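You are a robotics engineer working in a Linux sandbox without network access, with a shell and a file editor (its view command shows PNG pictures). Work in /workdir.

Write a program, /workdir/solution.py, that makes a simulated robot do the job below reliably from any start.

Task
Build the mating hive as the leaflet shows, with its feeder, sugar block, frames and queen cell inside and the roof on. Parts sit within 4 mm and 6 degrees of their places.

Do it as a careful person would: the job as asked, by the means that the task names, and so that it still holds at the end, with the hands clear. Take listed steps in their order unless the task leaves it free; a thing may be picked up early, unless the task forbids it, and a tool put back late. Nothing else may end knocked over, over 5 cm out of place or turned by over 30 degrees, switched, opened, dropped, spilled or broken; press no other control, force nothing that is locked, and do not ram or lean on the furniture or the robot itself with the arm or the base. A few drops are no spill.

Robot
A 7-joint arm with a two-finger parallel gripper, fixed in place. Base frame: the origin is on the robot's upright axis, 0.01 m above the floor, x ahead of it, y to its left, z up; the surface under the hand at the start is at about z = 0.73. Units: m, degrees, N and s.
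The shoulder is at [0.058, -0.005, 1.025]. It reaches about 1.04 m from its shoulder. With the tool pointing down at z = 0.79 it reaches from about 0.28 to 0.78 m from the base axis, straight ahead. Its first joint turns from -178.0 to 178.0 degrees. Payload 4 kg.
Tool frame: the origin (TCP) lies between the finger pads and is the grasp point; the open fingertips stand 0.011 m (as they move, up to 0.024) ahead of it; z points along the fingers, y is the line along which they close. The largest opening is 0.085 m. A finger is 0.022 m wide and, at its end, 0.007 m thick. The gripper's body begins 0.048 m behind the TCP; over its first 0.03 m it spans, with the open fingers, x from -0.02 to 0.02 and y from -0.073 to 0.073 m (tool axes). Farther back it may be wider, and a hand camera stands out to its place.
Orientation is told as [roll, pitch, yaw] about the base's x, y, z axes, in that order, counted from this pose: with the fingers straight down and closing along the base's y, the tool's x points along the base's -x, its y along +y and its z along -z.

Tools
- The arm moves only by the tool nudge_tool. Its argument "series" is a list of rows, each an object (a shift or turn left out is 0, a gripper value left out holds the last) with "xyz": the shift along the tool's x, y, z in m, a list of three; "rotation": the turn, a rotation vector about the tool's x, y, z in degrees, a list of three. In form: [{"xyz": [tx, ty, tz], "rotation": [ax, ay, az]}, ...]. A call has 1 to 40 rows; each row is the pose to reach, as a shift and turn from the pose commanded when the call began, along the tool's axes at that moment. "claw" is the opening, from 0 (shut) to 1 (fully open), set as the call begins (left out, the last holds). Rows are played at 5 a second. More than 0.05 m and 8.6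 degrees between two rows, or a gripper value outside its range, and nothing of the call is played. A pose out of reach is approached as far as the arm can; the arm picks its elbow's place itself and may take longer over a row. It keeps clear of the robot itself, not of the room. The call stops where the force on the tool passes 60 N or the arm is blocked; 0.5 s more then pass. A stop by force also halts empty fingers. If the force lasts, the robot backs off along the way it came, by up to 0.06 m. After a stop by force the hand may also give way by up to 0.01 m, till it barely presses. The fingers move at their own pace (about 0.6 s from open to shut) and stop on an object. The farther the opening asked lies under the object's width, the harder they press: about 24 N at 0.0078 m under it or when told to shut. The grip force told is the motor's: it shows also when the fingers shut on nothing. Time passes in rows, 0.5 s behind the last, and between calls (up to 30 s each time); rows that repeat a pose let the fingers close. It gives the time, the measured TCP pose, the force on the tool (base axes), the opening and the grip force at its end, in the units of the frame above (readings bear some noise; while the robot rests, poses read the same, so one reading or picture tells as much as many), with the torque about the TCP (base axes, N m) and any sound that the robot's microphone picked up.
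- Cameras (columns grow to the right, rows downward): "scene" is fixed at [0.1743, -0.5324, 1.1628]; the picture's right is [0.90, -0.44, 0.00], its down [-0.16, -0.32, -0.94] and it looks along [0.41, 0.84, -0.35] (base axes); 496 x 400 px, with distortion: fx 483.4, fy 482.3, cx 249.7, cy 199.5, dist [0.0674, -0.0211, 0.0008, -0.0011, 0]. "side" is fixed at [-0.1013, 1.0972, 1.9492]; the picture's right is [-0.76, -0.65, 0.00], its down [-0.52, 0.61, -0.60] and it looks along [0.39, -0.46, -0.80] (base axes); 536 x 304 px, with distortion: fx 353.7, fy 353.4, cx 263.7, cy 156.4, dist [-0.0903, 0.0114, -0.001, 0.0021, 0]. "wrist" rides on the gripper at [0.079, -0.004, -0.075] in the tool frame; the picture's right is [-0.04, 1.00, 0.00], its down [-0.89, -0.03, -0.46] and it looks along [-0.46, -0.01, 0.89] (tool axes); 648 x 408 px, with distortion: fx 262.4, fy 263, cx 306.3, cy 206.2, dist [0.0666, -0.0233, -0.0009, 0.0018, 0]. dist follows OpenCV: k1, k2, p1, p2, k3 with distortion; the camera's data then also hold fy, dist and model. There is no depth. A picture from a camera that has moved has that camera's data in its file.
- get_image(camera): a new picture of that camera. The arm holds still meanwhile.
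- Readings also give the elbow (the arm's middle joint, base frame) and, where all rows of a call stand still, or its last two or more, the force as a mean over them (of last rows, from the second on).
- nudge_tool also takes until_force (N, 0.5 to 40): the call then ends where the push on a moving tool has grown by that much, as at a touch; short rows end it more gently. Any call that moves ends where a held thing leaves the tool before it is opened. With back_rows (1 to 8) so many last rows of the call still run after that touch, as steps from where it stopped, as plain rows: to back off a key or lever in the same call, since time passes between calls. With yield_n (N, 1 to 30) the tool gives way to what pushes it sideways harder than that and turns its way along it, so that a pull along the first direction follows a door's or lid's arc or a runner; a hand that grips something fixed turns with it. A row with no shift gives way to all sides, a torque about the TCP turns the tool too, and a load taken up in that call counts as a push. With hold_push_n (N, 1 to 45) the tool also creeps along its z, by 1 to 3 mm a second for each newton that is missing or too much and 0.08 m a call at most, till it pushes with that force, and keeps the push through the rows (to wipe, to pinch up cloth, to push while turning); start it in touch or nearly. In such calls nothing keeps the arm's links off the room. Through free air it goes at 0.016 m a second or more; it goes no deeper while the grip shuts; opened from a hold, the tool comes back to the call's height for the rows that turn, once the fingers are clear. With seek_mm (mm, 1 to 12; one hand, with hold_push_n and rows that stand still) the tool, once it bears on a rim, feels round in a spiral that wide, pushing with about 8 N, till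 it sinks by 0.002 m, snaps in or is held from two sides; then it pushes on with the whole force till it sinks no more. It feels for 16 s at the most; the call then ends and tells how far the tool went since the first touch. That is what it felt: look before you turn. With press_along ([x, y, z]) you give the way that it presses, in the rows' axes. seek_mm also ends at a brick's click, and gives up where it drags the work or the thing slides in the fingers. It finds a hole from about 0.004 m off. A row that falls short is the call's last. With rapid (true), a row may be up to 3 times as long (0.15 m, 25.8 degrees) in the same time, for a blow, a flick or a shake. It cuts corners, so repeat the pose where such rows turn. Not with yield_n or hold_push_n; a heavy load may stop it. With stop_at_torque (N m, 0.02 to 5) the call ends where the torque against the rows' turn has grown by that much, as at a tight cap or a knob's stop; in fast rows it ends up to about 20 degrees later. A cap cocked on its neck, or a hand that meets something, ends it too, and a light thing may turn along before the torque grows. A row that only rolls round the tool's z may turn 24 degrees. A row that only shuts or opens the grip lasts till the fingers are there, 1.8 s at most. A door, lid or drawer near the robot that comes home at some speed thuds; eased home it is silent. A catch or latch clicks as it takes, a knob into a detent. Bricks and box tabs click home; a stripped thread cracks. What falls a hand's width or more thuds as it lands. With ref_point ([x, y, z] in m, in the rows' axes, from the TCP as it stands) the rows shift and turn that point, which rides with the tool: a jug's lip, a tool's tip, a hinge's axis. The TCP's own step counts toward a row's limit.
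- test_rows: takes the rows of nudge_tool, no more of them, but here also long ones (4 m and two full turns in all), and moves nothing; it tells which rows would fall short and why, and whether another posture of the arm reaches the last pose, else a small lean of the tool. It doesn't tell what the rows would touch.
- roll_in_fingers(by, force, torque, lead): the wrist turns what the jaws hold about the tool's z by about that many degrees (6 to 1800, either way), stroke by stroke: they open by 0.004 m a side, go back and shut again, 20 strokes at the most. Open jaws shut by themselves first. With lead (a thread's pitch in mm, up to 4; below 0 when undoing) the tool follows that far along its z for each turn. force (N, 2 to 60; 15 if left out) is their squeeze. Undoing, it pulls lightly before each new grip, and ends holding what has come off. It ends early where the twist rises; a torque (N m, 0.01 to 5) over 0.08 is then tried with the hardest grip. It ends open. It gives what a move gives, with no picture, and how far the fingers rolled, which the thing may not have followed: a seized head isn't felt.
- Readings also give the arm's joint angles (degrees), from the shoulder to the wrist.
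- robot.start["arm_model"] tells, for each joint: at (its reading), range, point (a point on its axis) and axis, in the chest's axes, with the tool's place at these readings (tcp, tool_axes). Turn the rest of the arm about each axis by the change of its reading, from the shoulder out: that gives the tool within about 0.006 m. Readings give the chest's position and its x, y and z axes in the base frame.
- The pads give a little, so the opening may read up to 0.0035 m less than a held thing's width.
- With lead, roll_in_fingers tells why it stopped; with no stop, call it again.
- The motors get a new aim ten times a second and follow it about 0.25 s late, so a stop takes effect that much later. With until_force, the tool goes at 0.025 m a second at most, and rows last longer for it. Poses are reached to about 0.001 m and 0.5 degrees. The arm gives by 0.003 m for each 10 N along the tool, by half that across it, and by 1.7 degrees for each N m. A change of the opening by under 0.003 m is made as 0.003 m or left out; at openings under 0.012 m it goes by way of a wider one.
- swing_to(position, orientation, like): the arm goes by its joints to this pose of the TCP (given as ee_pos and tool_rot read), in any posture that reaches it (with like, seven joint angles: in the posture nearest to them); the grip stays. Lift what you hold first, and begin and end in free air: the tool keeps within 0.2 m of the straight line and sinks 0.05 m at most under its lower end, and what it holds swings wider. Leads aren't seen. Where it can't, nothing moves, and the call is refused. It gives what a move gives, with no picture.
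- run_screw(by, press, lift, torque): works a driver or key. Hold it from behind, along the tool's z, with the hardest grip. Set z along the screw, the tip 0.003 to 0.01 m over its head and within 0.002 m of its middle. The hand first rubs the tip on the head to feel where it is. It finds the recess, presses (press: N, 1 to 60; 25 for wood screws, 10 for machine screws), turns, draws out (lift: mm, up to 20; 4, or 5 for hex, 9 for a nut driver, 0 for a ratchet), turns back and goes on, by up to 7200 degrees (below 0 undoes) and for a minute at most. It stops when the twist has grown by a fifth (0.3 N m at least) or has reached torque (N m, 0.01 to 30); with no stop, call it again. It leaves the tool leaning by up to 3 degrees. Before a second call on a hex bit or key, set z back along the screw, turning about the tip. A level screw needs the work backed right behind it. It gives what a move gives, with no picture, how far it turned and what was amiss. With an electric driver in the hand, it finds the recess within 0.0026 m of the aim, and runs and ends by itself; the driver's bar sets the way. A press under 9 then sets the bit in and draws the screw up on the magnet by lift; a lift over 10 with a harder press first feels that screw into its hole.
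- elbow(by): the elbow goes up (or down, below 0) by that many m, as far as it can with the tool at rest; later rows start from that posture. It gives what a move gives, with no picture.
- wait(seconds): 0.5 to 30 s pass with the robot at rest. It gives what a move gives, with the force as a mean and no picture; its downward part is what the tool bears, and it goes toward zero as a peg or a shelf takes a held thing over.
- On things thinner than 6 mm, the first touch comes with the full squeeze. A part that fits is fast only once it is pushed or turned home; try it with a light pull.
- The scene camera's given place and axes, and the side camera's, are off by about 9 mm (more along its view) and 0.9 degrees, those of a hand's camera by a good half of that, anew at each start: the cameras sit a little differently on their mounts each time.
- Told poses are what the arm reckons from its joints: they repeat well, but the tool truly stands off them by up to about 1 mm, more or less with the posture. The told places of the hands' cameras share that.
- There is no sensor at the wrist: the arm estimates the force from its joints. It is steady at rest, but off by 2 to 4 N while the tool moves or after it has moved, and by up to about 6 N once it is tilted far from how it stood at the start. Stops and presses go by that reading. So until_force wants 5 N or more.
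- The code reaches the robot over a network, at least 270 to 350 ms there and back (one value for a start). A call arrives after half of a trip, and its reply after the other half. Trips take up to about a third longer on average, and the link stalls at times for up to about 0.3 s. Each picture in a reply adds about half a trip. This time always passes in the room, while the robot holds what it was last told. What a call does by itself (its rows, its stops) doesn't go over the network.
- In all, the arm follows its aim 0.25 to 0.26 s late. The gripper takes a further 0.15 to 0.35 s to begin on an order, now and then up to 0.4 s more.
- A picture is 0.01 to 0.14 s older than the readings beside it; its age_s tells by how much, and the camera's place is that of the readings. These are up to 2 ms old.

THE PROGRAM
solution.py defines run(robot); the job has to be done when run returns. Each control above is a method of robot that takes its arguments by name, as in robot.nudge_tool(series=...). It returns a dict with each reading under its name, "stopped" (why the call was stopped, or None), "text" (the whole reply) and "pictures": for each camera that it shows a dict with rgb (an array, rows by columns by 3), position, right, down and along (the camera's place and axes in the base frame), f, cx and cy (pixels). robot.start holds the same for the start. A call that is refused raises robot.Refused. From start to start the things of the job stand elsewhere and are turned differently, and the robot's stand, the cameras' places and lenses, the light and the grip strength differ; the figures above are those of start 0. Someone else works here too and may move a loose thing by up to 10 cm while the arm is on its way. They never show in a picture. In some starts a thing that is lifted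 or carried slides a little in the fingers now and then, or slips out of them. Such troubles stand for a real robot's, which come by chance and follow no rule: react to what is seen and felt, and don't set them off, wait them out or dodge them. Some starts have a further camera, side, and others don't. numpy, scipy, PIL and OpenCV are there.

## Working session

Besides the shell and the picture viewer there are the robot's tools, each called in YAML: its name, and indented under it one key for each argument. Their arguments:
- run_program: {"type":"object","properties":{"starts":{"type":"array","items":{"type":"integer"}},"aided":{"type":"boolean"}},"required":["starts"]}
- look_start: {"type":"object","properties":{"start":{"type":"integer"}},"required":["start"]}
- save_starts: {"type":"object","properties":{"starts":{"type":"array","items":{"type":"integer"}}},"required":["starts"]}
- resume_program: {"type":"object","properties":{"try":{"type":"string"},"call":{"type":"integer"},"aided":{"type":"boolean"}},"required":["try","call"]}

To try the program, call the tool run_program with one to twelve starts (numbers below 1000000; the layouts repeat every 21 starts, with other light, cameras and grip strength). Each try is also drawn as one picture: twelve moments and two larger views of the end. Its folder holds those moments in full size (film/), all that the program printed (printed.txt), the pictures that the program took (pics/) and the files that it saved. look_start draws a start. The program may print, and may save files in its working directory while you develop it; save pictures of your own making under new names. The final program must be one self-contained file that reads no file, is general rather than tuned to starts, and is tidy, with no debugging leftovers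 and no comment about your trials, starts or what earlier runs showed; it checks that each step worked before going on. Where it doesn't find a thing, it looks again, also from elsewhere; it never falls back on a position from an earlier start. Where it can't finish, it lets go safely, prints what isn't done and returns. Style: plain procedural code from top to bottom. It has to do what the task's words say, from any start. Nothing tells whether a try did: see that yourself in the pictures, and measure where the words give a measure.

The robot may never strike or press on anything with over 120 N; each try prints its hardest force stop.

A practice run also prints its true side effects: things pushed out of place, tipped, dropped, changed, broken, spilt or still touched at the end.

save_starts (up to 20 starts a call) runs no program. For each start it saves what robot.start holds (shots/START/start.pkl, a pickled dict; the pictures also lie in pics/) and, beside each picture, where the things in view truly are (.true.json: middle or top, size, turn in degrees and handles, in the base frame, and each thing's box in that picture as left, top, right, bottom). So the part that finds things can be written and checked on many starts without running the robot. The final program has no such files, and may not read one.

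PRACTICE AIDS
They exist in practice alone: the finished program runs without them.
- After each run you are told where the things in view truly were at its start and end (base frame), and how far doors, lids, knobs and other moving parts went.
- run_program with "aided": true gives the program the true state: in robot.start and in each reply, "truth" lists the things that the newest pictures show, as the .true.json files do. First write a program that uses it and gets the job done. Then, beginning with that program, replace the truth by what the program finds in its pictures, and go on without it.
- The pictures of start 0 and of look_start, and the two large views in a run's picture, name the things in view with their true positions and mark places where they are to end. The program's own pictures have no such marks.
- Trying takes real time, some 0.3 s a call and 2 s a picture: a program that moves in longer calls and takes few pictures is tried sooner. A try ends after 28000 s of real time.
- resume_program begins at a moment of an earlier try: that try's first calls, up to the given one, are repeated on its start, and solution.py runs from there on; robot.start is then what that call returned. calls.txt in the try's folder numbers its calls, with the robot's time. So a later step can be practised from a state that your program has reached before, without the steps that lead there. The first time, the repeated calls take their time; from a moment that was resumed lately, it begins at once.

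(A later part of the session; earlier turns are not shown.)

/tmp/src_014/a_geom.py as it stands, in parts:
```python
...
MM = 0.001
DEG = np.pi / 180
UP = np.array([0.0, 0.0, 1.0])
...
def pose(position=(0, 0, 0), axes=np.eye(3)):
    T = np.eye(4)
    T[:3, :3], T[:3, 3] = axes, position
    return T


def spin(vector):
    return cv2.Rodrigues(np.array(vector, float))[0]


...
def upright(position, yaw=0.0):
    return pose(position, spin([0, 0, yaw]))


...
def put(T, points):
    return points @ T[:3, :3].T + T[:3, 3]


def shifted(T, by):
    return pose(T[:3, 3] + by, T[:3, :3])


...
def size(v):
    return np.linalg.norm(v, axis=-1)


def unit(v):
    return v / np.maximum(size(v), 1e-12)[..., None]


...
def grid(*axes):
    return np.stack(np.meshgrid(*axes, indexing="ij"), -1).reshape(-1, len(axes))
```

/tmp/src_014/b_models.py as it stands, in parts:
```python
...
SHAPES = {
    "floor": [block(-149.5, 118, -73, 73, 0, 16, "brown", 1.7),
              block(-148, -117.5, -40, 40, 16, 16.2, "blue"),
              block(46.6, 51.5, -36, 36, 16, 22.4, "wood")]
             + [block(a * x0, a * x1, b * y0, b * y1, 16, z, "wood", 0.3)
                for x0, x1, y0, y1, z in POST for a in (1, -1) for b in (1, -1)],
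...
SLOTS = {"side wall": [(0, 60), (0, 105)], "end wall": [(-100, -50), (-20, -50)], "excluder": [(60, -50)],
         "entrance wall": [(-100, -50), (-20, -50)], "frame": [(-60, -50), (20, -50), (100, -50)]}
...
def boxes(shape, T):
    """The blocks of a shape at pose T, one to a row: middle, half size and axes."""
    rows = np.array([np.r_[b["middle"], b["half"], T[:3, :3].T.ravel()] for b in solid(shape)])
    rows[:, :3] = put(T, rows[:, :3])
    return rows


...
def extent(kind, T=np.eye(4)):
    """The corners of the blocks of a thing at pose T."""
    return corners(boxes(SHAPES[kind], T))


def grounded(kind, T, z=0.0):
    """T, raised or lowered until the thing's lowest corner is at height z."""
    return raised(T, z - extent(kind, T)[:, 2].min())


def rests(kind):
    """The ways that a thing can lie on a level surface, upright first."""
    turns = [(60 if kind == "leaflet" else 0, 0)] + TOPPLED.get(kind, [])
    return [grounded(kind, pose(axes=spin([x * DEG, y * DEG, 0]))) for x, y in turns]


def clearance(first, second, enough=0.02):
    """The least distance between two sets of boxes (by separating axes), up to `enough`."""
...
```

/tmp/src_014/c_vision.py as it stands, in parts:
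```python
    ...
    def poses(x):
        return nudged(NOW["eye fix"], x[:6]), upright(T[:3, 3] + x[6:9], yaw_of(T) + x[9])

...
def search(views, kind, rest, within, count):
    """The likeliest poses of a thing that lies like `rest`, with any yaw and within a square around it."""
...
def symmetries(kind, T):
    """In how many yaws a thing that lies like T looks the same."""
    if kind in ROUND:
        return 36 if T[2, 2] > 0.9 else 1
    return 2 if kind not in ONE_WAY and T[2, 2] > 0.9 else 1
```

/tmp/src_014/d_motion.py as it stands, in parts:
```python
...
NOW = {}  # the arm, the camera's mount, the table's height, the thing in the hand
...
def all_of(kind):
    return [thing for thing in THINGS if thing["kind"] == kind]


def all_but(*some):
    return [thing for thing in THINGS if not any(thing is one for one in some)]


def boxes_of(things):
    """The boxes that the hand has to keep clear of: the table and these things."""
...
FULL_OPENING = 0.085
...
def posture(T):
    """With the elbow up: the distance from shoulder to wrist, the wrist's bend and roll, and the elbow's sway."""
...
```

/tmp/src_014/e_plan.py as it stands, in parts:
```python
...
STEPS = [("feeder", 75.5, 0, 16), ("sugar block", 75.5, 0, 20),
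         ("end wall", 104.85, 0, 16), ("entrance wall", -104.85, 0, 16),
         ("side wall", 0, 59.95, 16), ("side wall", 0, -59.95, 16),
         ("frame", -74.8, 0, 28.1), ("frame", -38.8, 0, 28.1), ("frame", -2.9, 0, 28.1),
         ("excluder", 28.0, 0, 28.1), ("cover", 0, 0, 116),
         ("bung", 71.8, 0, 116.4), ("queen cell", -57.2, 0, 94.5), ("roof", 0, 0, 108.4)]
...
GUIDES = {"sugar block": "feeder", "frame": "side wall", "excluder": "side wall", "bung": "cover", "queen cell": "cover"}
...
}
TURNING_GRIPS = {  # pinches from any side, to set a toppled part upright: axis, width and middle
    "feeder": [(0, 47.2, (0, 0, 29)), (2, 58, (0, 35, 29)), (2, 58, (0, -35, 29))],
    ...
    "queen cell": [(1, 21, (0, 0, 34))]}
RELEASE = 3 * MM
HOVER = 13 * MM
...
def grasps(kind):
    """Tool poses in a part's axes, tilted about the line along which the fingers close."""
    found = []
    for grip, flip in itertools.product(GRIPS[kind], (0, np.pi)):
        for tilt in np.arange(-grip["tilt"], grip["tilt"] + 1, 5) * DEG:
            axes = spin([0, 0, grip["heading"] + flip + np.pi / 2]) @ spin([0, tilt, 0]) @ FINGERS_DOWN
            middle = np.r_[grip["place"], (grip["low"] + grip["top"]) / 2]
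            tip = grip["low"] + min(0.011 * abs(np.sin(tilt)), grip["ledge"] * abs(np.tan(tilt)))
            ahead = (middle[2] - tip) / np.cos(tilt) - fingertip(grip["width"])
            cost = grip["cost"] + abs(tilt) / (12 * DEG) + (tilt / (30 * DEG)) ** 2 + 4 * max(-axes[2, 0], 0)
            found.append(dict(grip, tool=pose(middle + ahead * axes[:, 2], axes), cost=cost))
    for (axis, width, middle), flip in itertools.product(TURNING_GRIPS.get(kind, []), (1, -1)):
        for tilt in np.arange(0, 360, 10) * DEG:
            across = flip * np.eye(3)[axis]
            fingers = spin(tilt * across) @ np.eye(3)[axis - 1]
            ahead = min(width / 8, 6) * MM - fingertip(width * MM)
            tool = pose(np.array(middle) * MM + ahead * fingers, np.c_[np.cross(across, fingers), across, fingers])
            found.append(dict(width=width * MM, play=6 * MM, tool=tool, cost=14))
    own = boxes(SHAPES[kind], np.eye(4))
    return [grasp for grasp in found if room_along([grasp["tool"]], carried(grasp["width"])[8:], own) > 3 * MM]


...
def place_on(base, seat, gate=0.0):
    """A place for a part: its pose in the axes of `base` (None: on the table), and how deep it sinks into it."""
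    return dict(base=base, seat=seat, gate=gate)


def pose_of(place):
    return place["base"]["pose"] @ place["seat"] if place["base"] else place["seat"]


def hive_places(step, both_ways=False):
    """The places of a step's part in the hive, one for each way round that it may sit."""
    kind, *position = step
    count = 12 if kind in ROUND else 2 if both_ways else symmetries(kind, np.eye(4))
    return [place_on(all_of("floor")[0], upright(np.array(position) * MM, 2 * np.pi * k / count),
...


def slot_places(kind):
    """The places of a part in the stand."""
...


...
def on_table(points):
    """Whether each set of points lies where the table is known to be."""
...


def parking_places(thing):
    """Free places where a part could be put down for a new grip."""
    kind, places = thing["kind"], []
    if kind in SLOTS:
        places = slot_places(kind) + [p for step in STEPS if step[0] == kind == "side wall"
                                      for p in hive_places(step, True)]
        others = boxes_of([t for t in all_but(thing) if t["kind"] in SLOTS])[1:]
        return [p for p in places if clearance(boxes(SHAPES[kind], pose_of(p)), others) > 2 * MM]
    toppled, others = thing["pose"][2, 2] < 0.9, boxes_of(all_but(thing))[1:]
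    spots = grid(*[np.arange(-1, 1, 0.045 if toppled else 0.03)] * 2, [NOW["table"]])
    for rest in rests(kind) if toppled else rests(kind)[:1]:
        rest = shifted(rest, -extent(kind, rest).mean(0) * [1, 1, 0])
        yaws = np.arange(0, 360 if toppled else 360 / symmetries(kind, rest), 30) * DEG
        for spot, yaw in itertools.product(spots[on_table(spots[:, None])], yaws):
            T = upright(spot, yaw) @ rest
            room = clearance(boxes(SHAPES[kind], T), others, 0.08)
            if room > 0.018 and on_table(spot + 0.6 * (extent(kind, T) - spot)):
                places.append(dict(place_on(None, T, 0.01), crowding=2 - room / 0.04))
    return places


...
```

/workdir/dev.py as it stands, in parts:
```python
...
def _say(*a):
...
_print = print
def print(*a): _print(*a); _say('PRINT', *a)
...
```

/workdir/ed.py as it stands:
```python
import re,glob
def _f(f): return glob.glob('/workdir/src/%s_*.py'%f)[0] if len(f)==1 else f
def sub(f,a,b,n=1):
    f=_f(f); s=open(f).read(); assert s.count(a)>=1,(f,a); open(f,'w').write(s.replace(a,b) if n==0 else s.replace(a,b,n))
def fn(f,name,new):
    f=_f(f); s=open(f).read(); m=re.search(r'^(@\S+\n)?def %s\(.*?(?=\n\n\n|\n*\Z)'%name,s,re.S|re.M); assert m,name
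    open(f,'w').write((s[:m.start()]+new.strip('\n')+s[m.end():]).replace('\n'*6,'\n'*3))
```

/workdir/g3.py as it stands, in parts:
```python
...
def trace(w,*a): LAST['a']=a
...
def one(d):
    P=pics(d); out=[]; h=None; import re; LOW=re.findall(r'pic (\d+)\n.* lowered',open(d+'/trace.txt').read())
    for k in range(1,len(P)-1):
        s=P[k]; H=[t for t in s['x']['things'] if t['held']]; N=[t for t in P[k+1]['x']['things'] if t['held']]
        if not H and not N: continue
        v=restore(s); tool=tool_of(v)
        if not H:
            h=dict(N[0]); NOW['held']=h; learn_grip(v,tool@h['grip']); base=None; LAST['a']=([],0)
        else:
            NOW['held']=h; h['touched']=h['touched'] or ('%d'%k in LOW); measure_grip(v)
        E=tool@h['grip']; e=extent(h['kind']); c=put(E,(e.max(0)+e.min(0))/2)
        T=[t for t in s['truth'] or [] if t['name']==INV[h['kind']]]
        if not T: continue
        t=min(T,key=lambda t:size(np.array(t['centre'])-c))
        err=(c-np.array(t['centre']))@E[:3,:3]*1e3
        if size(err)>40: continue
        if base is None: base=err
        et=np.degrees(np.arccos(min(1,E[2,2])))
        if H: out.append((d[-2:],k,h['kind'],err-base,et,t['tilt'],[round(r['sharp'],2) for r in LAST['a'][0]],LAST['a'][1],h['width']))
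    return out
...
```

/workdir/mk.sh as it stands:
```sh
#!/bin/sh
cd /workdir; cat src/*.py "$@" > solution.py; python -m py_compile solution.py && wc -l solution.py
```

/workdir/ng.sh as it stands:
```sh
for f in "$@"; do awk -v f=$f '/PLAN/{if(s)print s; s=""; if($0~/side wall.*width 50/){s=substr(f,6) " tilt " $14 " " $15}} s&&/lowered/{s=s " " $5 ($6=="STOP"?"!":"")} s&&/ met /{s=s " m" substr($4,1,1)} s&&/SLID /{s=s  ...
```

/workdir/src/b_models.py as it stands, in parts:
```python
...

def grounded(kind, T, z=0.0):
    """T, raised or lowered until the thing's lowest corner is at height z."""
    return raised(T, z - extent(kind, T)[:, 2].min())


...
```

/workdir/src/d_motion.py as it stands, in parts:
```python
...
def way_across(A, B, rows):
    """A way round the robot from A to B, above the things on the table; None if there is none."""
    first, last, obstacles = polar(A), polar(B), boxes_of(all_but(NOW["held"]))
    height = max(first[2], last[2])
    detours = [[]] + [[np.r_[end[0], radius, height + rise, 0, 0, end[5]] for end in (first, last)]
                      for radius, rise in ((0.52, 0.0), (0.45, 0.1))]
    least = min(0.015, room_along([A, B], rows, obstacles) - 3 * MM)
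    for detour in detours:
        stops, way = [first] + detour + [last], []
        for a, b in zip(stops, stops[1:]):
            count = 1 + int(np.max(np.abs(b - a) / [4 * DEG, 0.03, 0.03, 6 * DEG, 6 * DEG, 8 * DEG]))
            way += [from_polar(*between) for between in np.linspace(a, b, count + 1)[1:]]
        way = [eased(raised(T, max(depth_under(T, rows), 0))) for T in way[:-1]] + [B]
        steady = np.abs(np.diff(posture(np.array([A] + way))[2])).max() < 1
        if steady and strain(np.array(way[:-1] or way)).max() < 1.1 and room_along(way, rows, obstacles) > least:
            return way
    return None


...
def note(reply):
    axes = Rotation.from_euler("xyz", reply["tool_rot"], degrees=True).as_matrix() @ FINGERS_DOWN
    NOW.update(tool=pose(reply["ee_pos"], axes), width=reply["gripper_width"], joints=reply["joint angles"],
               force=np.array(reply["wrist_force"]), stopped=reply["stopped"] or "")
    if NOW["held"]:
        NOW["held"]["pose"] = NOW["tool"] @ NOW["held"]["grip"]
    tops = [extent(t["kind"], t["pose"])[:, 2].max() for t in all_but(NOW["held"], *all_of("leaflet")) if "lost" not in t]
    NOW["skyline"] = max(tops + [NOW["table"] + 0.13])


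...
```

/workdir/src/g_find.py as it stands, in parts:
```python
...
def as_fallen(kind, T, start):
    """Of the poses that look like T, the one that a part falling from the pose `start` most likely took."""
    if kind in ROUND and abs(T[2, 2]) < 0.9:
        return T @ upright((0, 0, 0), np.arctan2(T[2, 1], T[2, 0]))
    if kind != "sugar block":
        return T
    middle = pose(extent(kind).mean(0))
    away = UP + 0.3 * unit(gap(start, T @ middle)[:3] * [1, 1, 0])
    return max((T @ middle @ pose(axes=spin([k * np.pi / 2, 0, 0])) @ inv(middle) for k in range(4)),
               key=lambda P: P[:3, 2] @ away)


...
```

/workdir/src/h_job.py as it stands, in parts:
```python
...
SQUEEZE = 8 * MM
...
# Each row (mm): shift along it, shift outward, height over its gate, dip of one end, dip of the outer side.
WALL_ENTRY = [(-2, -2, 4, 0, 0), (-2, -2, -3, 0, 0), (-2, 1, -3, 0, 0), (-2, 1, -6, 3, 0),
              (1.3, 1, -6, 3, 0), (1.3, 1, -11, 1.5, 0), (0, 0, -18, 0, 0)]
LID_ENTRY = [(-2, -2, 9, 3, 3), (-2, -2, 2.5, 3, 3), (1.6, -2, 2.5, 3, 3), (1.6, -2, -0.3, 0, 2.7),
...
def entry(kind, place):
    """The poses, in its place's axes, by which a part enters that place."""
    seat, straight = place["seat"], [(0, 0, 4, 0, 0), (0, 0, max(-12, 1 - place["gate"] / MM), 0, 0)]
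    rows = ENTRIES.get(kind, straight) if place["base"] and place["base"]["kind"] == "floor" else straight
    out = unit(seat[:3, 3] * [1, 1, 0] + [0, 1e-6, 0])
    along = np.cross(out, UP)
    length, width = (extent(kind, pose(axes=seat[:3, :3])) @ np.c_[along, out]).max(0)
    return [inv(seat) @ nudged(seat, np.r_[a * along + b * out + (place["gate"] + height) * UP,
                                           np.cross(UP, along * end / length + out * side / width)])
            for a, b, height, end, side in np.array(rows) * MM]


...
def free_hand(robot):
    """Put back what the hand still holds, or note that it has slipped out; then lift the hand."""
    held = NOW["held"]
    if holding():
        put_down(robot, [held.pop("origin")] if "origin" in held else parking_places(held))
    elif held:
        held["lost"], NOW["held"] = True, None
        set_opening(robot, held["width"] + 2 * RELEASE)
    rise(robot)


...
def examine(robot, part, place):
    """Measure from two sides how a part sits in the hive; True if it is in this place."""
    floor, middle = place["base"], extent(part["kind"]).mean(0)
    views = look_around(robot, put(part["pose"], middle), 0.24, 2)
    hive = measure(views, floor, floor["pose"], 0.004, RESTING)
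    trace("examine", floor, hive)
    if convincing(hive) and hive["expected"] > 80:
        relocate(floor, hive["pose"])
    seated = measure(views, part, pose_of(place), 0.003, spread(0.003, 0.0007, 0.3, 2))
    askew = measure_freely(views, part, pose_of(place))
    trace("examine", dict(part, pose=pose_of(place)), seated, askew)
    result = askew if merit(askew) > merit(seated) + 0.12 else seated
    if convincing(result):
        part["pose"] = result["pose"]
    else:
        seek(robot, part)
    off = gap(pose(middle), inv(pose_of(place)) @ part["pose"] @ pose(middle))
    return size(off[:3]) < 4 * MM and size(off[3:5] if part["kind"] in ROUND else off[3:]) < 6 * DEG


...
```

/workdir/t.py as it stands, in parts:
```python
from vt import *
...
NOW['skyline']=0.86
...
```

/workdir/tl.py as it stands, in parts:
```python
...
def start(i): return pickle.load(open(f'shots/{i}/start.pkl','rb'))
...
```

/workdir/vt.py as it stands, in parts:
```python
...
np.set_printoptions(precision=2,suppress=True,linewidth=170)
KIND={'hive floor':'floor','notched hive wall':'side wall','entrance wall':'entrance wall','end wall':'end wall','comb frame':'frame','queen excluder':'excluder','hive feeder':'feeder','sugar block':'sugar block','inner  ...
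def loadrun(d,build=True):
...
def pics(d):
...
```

View /workdir/v/a.png

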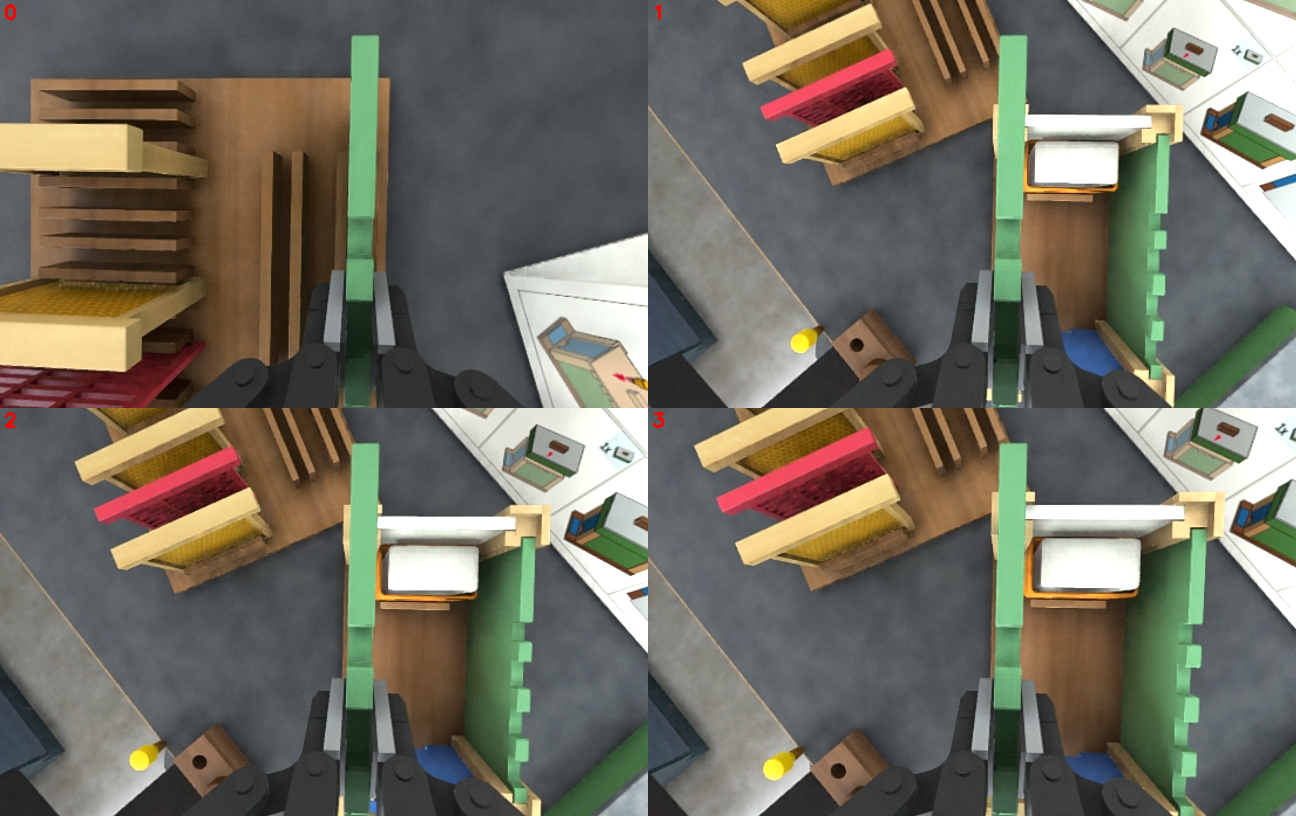

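```bash
cd /workdir && cat > e1.py <<'E'
from vt import *
import re, collections
np.set_printoptions(precision=2,floatmode='fixed')
INV={v:k for k,v in KIND.items()}
R=collections.defaultdict(list)
def cen(kind,T): e=extent(kind); return put(T,(e.max(0)+e.min(0))/2)
for d in sys.argv[1:]:
    P=pics(d); txt=open(d+'/trace.txt').read()
    for blk in txt.split('PLAN')[1:]:
        if 'PARK' in blk.split('\n')[0]: continue
        m=re.search(r'pic (\d+)\n.* aim .*\n(?!.*\n.*\n.* aim)',blk)
        if not m: continue
        k=int(m[1]); s=P[k]; X=P[k+1]['x']['things']; h=[t for t in X if t['held']]
        if not h: continue
        h=h[0]; f=[t for t in X if t['kind']=='floor'][0]; tool=s['x']['tool']
        c=cen(h['kind'],tool@h['grip']); T=[t for t in s['truth'] if t['name']==INV[h['kind']]]; F=[t for j in (k,k-1,k-2) for t in P[j]['truth'] if t['name']=='hive floor']
        if not T or not F: continue
        t=min(T,key=lambda t:size(np.array(t['centre'])-c))
        y=unit(tool[:3,1]*[1,1,0]); A=np.c_[np.cross(y,-UP),y,UP]
        e1=(c-t['centre'])@A*1e3; e2=(cen('floor',f['pose'])-F[0]['centre'])@A*1e3
        n=len(re.findall('lowered',blk))
        R[h['kind'],round(h['width']*100)].append(np.r_[e1,e2,n])
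        if n>2: print('  ',d[-2:],k,h['kind'],e1,e2,n)
for k,r in sorted(R.items()):
    r=np.array(r); e=r[:,:3]-r[:,3:6]; print('%-22s'%str(k),len(r),'bad',(r[:,6]>2).sum(),'rel',e.mean(0),e.std(0),'part',r[:,:3].mean(0),'floor',r[:,3:6].mean(0))
E
python e1.py runs/01[345]*
```

```text
   47 49 entrance wall [-1.94 -1.17 -2.77] [-0.49 -1.01  1.29] 8
   47 92 side wall [-0.31 -0.79 -0.45] [-0.40 -1.30  1.43] 5
   48 64 side wall [1.48 1.64 0.15] [-0.34  0.12  1.96] 3
   49 152 roof [-0.87  1.57  0.36] [-1.75  0.73  1.31] 8
   53 33 end wall [0.81 2.37 0.06] [ 1.45  1.81 -0.21] 4
   53 138 queen cell [ 1.14 -0.09  0.64] [ 0.76 -0.76 -0.09] 8
   54 51 side wall [ 1.17 -0.70 -0.78] [ 0.65 -1.23 -0.67] 9
   56 69 frame [ 1.61 -0.85  1.04] [-1.25  0.72  0.43] 4
   56 127 queen cell [0.45 0.20 0.01] [-1.07  1.54 -0.31] 6
   57 123 queen cell [ 1.07 -0.31  0.62] [ 0.91  0.26 -0.78] 6
   61 60 side wall [-0.23 -0.82  1.32] [ 0.23 -1.74  1.29] 3
   62 130 queen cell [ 1.00 -0.83  0.33] [ 0.11 -0.05 -0.88] 4
   64 65 side wall [-0.25  0.35 -1.21] [0.96 0.13 0.72] 8
   64 90 side wall [ 0.12 -0.01 -2.82] [0.41 0.50 1.12] 7
   65 60 side wall [ 0.50 -0.40 -0.20] [0.30 0.38 1.69] 4
   66 123 queen cell [ 1.21 -1.34  0.35] [-0.05 -0.18 -0.36] 6
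('bung', 3)            23 bad 0 rel [-0.43  0.06 -0.48] [0.69 0.68 0.90] part [-0.30 -0.05 -0.61] floor [ 0.13 -0.11 -0.13]
('cover', 2)           7 bad 0 rel [-0.31 -0.40 -0.86] [0.72 0.89 0.86] part [-0.29  0.12 -0.50] floor [0.02 0.51 0.36]
('cover', 5)           16 bad 0 rel [-0.17  0.07 -0.26] [0.49 0.48 0.58] part [-0.20  0.01 -0.26] floor [-0.03 -0.07  0.00]
('end wall', 1)        24 bad 1 rel [ 0.44 -0.05  0.49] [0.67 0.50 0.81] part [ 0.29 -0.04  0.66] floor [-0.14  0.02  0.18]
('entrance wall', 1)   25 bad 1 rel [ 0.21 -0.08 -0.13] [0.62 0.52 1.15] part [ 0.10 -0.20  0.29] floor [-0.12 -0.12  0.42]
('excluder', 1)        23 bad 0 rel [-0.14  0.15 -0.57] [0.56 0.61 0.77] part [ 0.01 -0.09 -0.00] floor [ 0.16 -0.24  0.57]
('feeder', 0)          2 bad 0 rel [-0.58 -0.11 -0.25] [0.25 0.20 0.20] part [-0.85  0.28  0.17] floor [-0.27  0.39  0.42]
('feeder', 5)          22 bad 0 rel [0.15 0.00 0.26] [0.35 0.58 0.64] part [-0.13 -0.13  0.33] floor [-0.29 -0.13  0.07]
('frame', 2)           69 bad 1 rel [ 0.07  0.06 -0.19] [0.68 0.67 0.67] part [ 0.08 -0.07  0.11] floor [ 0.02 -0.14  0.30]
('queen cell', 2)      24 bad 5 rel [ 0.32 -0.21  0.03] [0.69 0.65 0.83] part [ 0.23 -0.01  0.04] floor [-0.09  0.19  0.01]
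('roof', 2)            17 bad 0 rel [0.13 0.15 0.28] [0.52 0.85 0.81] part [0.12 0.09 0.15] floor [-0.01 -0.06 -0.12]
('roof', 8)            12 bad 1 rel [-0.02  0.14 -0.07] [0.80 0.91 0.80] part [-0.21  0.05  0.34] floor [-0.19 -0.09  0.41]
('side wall', 1)       33 bad 4 rel [ 0.04 -0.17 -0.47] [0.75 0.68 1.14] part [0.15 0.11 0.08] floor [0.11 0.28 0.55]
('side wall', 5)       16 bad 3 rel [ 0.17  0.26 -0.17] [0.54 0.65 0.65] part [-0.00 -0.37  0.33] floor [-0.17 -0.63  0.50]
('sugar block', 4)     24 bad 0 rel [ 0.46 -0.14  0.39] [0.49 0.51 0.56] part [ 0.30 -0.13  0.47] floor [-0.16  0.01  0.08]
```

```bash
cd /workdir && python - <<'E'
from ed import *
sub('h','''WALL_ENTRY = [(-2, -2, 4, 0, 0), (-2, -2, -3, 0, 0), (-2, 1, -3, 0, 0), (-2, 1, -6, 3, 0),
              (1.3, 1, -6, 3, 0), (1.3, 1, -11, 1.5, 0), (0, 0, -18, 0, 0)]''','''WALL_ENTRY = [(-2, -2, -3.7, 0, 0), (-2, 1, -3.7, 0, 0), (-2, 1, -7, 4.5, 0),
              (1.3, 1, -7, 4.5, 0), (1.3, 1, -13, 2, 0), (0, 0, -20, 0, 0)]''')
sub('h','''    out = unit(seat[:3, 3] * [1, 1, 0] + [0, 1e-6, 0])
''','''    out = unit(seat[:3, 3] * [1, 1, 0] + [0, 1e-6, 0])
''')
sub('h','WALL_ENTRY = [(-2, -2, -3.7, 0, 0),','WALL_ENTRY = [(-2, -2, 4, 0, 0), (-2, -2, -3.7, 0, 0),')
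sub('h','''        held["lost"], NOW["held"] = True, None
''','''        held["pose"], held["lost"], NOW["held"] = grounded(held["kind"], held["pose"], NOW["table"]), True, None
''')
sub('d','''all_but(NOW["held"], *all_of("leaflet")) if "lost" not in t]''','''all_but(NOW["held"], *all_of("leaflet"))]''')
sub('d','''    height = max(first[2], last[2])
    detours = [[]] + [[np.r_[end[0], radius, height + rise, 0, 0, end[5]] for end in (first, last)]
                      for radius, rise in ((0.52, 0.0), (0.45, 0.1))]
''','''    height, ends = max(first[2], last[2]), [(first, posture(A)[2]), (last, posture(B)[2])]
    for end, wrist_roll in ends:
        end[5] += 2 * np.pi * round((wrist_roll - end[5]) / (2 * np.pi))
    detours = [[]] + [[np.r_[end[0], radius, height + rise, 0, 0, wrist_roll] for end, wrist_roll in ends]
                      for radius, rise in ((0.52, 0.0), (0.45, 0.1))]
''')
E
python t.py; cat p3.py; cat fake.py | head -30
```

```text
[ 27.17   0.56   1.04   0.6  -23.99   1.89] [-36.33   0.5    0.96  30.25 -30.94 140.68] [ 0.53 47.67  2.83  0.  ] [   0.41   44.74 -148.22    0.  ] True
[-36.33   0.5    0.96  30.25 -30.94 140.68] [-21.34   0.58   1.   -23.93   1.81  73.68] [   0.41   44.74 -148.22    0.  ] [ 0.66 88.69 59.66  0.  ] True
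[-21.34   0.58   1.   -23.93   1.81  73.68] [-34.55   0.58   0.98  22.32  12.6    8.89] [ 0.66 88.69 59.66  0.  ] [  0.69 103.37  17.33   0.  ] True
[-34.55   0.58   0.98  22.32  12.6    8.89] [-30.41   0.46   0.96  26.9  -33.89 -99.26] [  0.69 103.37  17.33   0.  ] [  0.36  40.34 -23.45   0.14] True
[-30.41   0.46   0.96  26.9  -33.89 -99.26] [ -15.21    0.6     0.97  -23.6     4.36 -140.46] [  0.36  40.34 -23.45   0.14] [   0.67   91.06 -153.17    0.  ] True
import sys; A=sys.argv[1:]; __name__='x'
exec(open('p1.py').read())
rng=np.random.default_rng(int(A[0]))
for st in map(int,A[1:]):
  out=[]
  for n,kind,r in ((0,'feeder',1),(0,'feeder',3),(1,'sugar block',1)):
    fl=world(st); t=all_of(kind)[0]; t0=time.time()
    if n: f=all_of('feeder')[0]; P=hive_places(STEPS[0])[0]; f['seat']=P['seat']; f['pose']=pose_of(P)
    for _ in range(300):
        T=upright(t['pose'][:3,3]+np.r_[rng.normal(size=2)*0.04,0],rng.uniform(0,6.28))@rests(kind)[r]
        if clearance(boxes(SHAPES[kind],T),boxes_of(all_but(t))[1:])>0.003: break
    t['pose']=T; s=kind[:4]+str(r)
    for k in range(6):
        m=move_for(STEPS[n],True)
        if not m: s+=' XXX'; break
        t['pose']=pose_of(m['place']); s+=' %.0f'%m['cost']
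        if not m['parking']: break
    out.append(s+' (%.0fs)'%(time.time()-t0))
  print(st,' | '.join(out),flush=True)
import tl, numpy as np
from scipy.spatial.transform import Rotation as Rot
class Fake:
    class Refused(Exception): pass
    def __init__(s,i,G):
        s.start=tl.start(i); s.G=G; s.i=i; s.T=G['pose'](s.start['ee_pos'],Rot.from_euler('xyz',s.start['tool_rot'],degrees=True).as_matrix()@G['FINGERS_DOWN']); s.rows=0; s.worst=0; s.low=9
    def nudge_tool(s,series,**kw):
        G=s.G; P=[s.T]+[s.T@G['pose'](r['xyz'],Rot.from_rotvec(r['rotation'],degrees=True).as_matrix()) for r in series]; assert len(series)<=40
        for A,B in zip(P,P[1:]):
            g=G['gap'](A,B); assert np.linalg.norm(g[:3])<=0.05 and np.degrees(np.linalg.norm(g[3:]))<=8.6,g
        s.T=P[-1]; s.rows+=len(series); s.worst=max(s.worst,G['strain'](np.array(P[3:]+P[-1:])).max()); s.low=min(s.low,min(p[2,3] for p in P))
        return dict(ee_pos=s.T[:3,3],tool_rot=Rot.from_matrix(s.T[:3,:3]@G['FINGERS_DOWN']).as_euler('xyz',degrees=True),gripper_width=0.085,wrist_force=[0,0,0],stopped=None)
    def get_image(s,camera): return dict(truth=tl.truth(s.i))
```

```bash
cd /workdir && cp -r src /tmp/src_015 && python - <<'E'
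from ed import *
s=open('src/e_plan.py').read()
a=s.index('TURNING_GRIPS = {'); b=s.index('RELEASE = ')
s=s[:a]+'''ALL_ROUND = range(0, 360, 10)
TURNING_GRIPS = {  # pinches that set a toppled part upright: axis, width, middle and the fingers' angles about the axis
    "feeder": [(0, 47.2, (0, 0, 29), ALL_ROUND)] + [(2, 58, (0, y, 29), ALL_ROUND) for y in (35, -35)],
    "sugar block": [(axis, width, (0, 0, 36), ALL_ROUND) for axis, width in enumerate((37, 72, 72))],
    "side wall": [(0, 50.4, (-3.9, side * y, z), side * np.array(tilts)) for side in (1, -1)
                  for y, z, tilts in ((9.2, 95.7, (130, 140, 150)), (3, 102.5, (90,)))],
    "bung": [(1, 33.8, (0, 0, 13), ALL_ROUND)],
    "queen cell": [(1, 21, (0, 0, 34), ALL_ROUND)]}
'''+s[b:]
open('src/e_plan.py','w').write(s)
sub('e','''    for (axis, width, middle), flip in itertools.product(TURNING_GRIPS.get(kind, []), (1, -1)):
        for tilt in np.arange(0, 360, 10) * DEG:
            across = flip * np.eye(3)[axis]
            fingers = spin(tilt * across) @ np.eye(3)[axis - 1]
''','''    for (axis, width, middle, tilts), flip in itertools.product(TURNING_GRIPS.get(kind, []), (1, -1)):
        for tilt in tilts:
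            across = flip * np.eye(3)[axis]
            fingers = spin(flip * tilt * DEG * across) @ np.eye(3)[axis - 1]
''')
sub('e','play=6 * MM, tool=tool, cost=14','play=(3 if kind in SLOTS else 6) * MM, tool=tool, cost=14')
fn('e','parking_places','''def parking_places(thing):
    """Free places where a part could be put down for a new grip."""
    kind, toppled = thing["kind"], thing["pose"][2, 2] < 0.9
    slots = slot_places(kind) + [p for step in STEPS if step[0] == kind == "side wall" for p in hive_places(step, True)]
    plates, others = boxes_of([t for t in all_but(thing) if t["kind"] in SLOTS])[1:], boxes_of(all_but(thing))[1:]
    places = [p for p in slots if clearance(boxes(SHAPES[kind], pose_of(p)), plates) > 2 * MM]
    spots = grid(*[np.arange(-1, 1, 0.045 if toppled else 0.03)] * 2, [NOW["table"]])
    for rest in rests(kind)[kind in SLOTS:None if toppled and kind in TURNING_GRIPS else 1]:
        rest = shifted(rest, -middle_of(kind, rest) * [1, 1, 0])
        yaws = np.arange(0, 360 if toppled else 360 / symmetries(kind, rest), 30) * DEG
        for spot, yaw in itertools.product(spots[on_table(spots[:, None])], yaws):
            T = upright(spot, yaw) @ rest
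            room = clearance(boxes(SHAPES[kind], T), others, 0.08)
            if room > 0.018 and on_table(spot + 0.6 * (extent(kind, T) - spot)):
                places.append(dict(place_on(None, T, 0.01), crowding=2 - room / 0.04))
    return places
''')
sub('b','''def grounded(''','''def middle_of(kind, T=np.eye(4)):
    return put(T, (extent(kind).min(0) + extent(kind).max(0)) / 2)


def grounded(''')
sub('h','floor, middle = place["base"], extent(part["kind"]).mean(0)','floor, middle = place["base"], middle_of(part["kind"])')
sub('g','middle = pose(extent(kind).mean(0))','middle = pose(middle_of(kind))')
E
cat > lab.py <<'E'


# practice only: opens the fingers in mid-air to exercise the recovery
_LAB = dict(left=None, done=set())
_play, _do_step = play, do_step
_KINDS = ('feeder', 'sugar block', 'side wall', 'cover', 'bung', 'queen cell', 'roof')
def play(robot, poses, **options):
    held = NOW['held']
    if 'rng' not in _LAB: _LAB['rng'] = np.random.default_rng(int(abs(robot.start['pictures']['wrist']['cx']) * 1000))
    if held and not options and held['kind'] in _KINDS and held['kind'] not in _LAB['done'] and (held['kind'] != 'side wall' or any('seat' in t for t in all_of('side wall'))):
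        if _LAB['left'] is None: _LAB['left'] = _LAB['rng'].uniform(*((0.17, 0.36) if held['kind'] in ('side wall', 'cover', 'roof') else (0.06, 0.28)))
        P = np.array([NOW['aim']] + list(poses))[:, :3, 3]; d = np.cumsum(size(np.diff(P, axis=0)))
        if d[-1] > _LAB['left']:
            k = int(np.searchsorted(d, _LAB['left'])); _LAB['left'] = None; _LAB['done'].add(held['kind']); w = held['width']
            if k > 1: _play(robot, poses[:k - 1])
            NOW['held'] = None
            _play(robot, poses[max(k - 1, 0):k + 2], claw=min(1, (w + 0.012) / FULL_OPENING))
            _play(robot, [NOW['aim']], claw=max(0, (w - SQUEEZE) / FULL_OPENING))
            NOW['held'] = held; held['pose'] = NOW['tool'] @ held['grip']; NOW['stopped'] = 'LAB DROP'
            return False
        _LAB['left'] -= d[-1]
    return _play(robot, poses, **options)
def do_step(robot, steps):
    kind = steps[0][0]
    if kind not in _KINDS or (kind in GUIDES and not any('seat' in t for t in all_of(GUIDES[kind]))): return
    try: _do_step(robot, steps)
    except Trouble as e: print('LAB FAILED', e)
def print(*a):
    _say('PRINT', *a)
    if 'FAILED' in a[0]: _print(*a)
E
./mk.sh dev.py lab.py; sed -n 1,30p p1.py
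```

```text
1868 solution.py
exec(open('vt.py').read())
LEAF={}
for d in glob.glob('runs/0*_start*'):
    try: L=pickle.load(open(d+'/log.pkl','rb'))
    except Exception: continue
    if isinstance(L[0],tuple): LEAF.setdefault(int(d.split('start')[1])%21,[]).extend(t for l in L for t in l[2].get('truth') or [] if t['name'] in('leaflet','hive parts stand','plug block'))
def world(st):
    T=truethings([tl.truth(st)]); THINGS[:]=T+[t for t in truethings([LEAF.get(st%21)]) if t['kind'] not in [o['kind'] for o in T]][:3]; fl=all_of('floor')[0]; NOW.update(table=fl['pose'][2,3],held=None)
    for t in all_of('leaflet'): t['pose']=t['pose']@pose([0,-0.0965+0.074,0.1328],spin([60.1*DEG,0,0]))
    P=np.concatenate([corners(boxes(SHAPES[t['kind']][:1],t['pose'])) for t in THINGS if t['kind']!='leaflet']); NOW['table edges']=ConvexHull(P[:,:2]).equations
    return fl
def dry(st,fl):
    out=[]
    SS=steps_in_order()
    for n,step in enumerate(SS):
        kind=step[0]; s=kind[:4]
        if not all_of(kind): continue
        for k in range(4):
            m=next_move(SS[n:])
            if not m: s+=' XXX'; t=[t for t in all_of(kind) if 'seat' not in t][0]; P=hive_places(step)[0]; break
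            t=m['thing']; P=m['place']; G=m['grasp']['tool']; s+=' %.0f/%.0f%s'%(m['cost'],np.degrees(np.arccos(-G[2,2])),'*' if m['grasp']['width']!=GRIPS[kind][0]['width'] else '')
            if 'way' in m: s+=' PSLIDE by %s %s'%(t['kind'],(gap(m['way'][0],m['way'][-1])*K6)[[0,1,5]].round()); relocate(fl,m['way'][-1]); continue
            t['pose']=pose_of(P)
            if not m.get('parking'): break
            s+=' P'+(P['base'] or {'kind':'t'})['kind'][0]
        t['seat']=P['seat']; t['pose']=pose_of(P); out.append(s)
    return out
if __name__=='__main__':
  for st in map(int,sys.argv[1:] or range(21)):
    t0=time.time(); fl=world(st); print(st,'L' if all_of('leaflet') else '-',' | '.join(o for o in dry(st,fl) if 'X' in o or 'P' in o or '*' in o or int(o.split()[1].split('/')[0])>6),'%.0fs'%(time.time()-t0))
```

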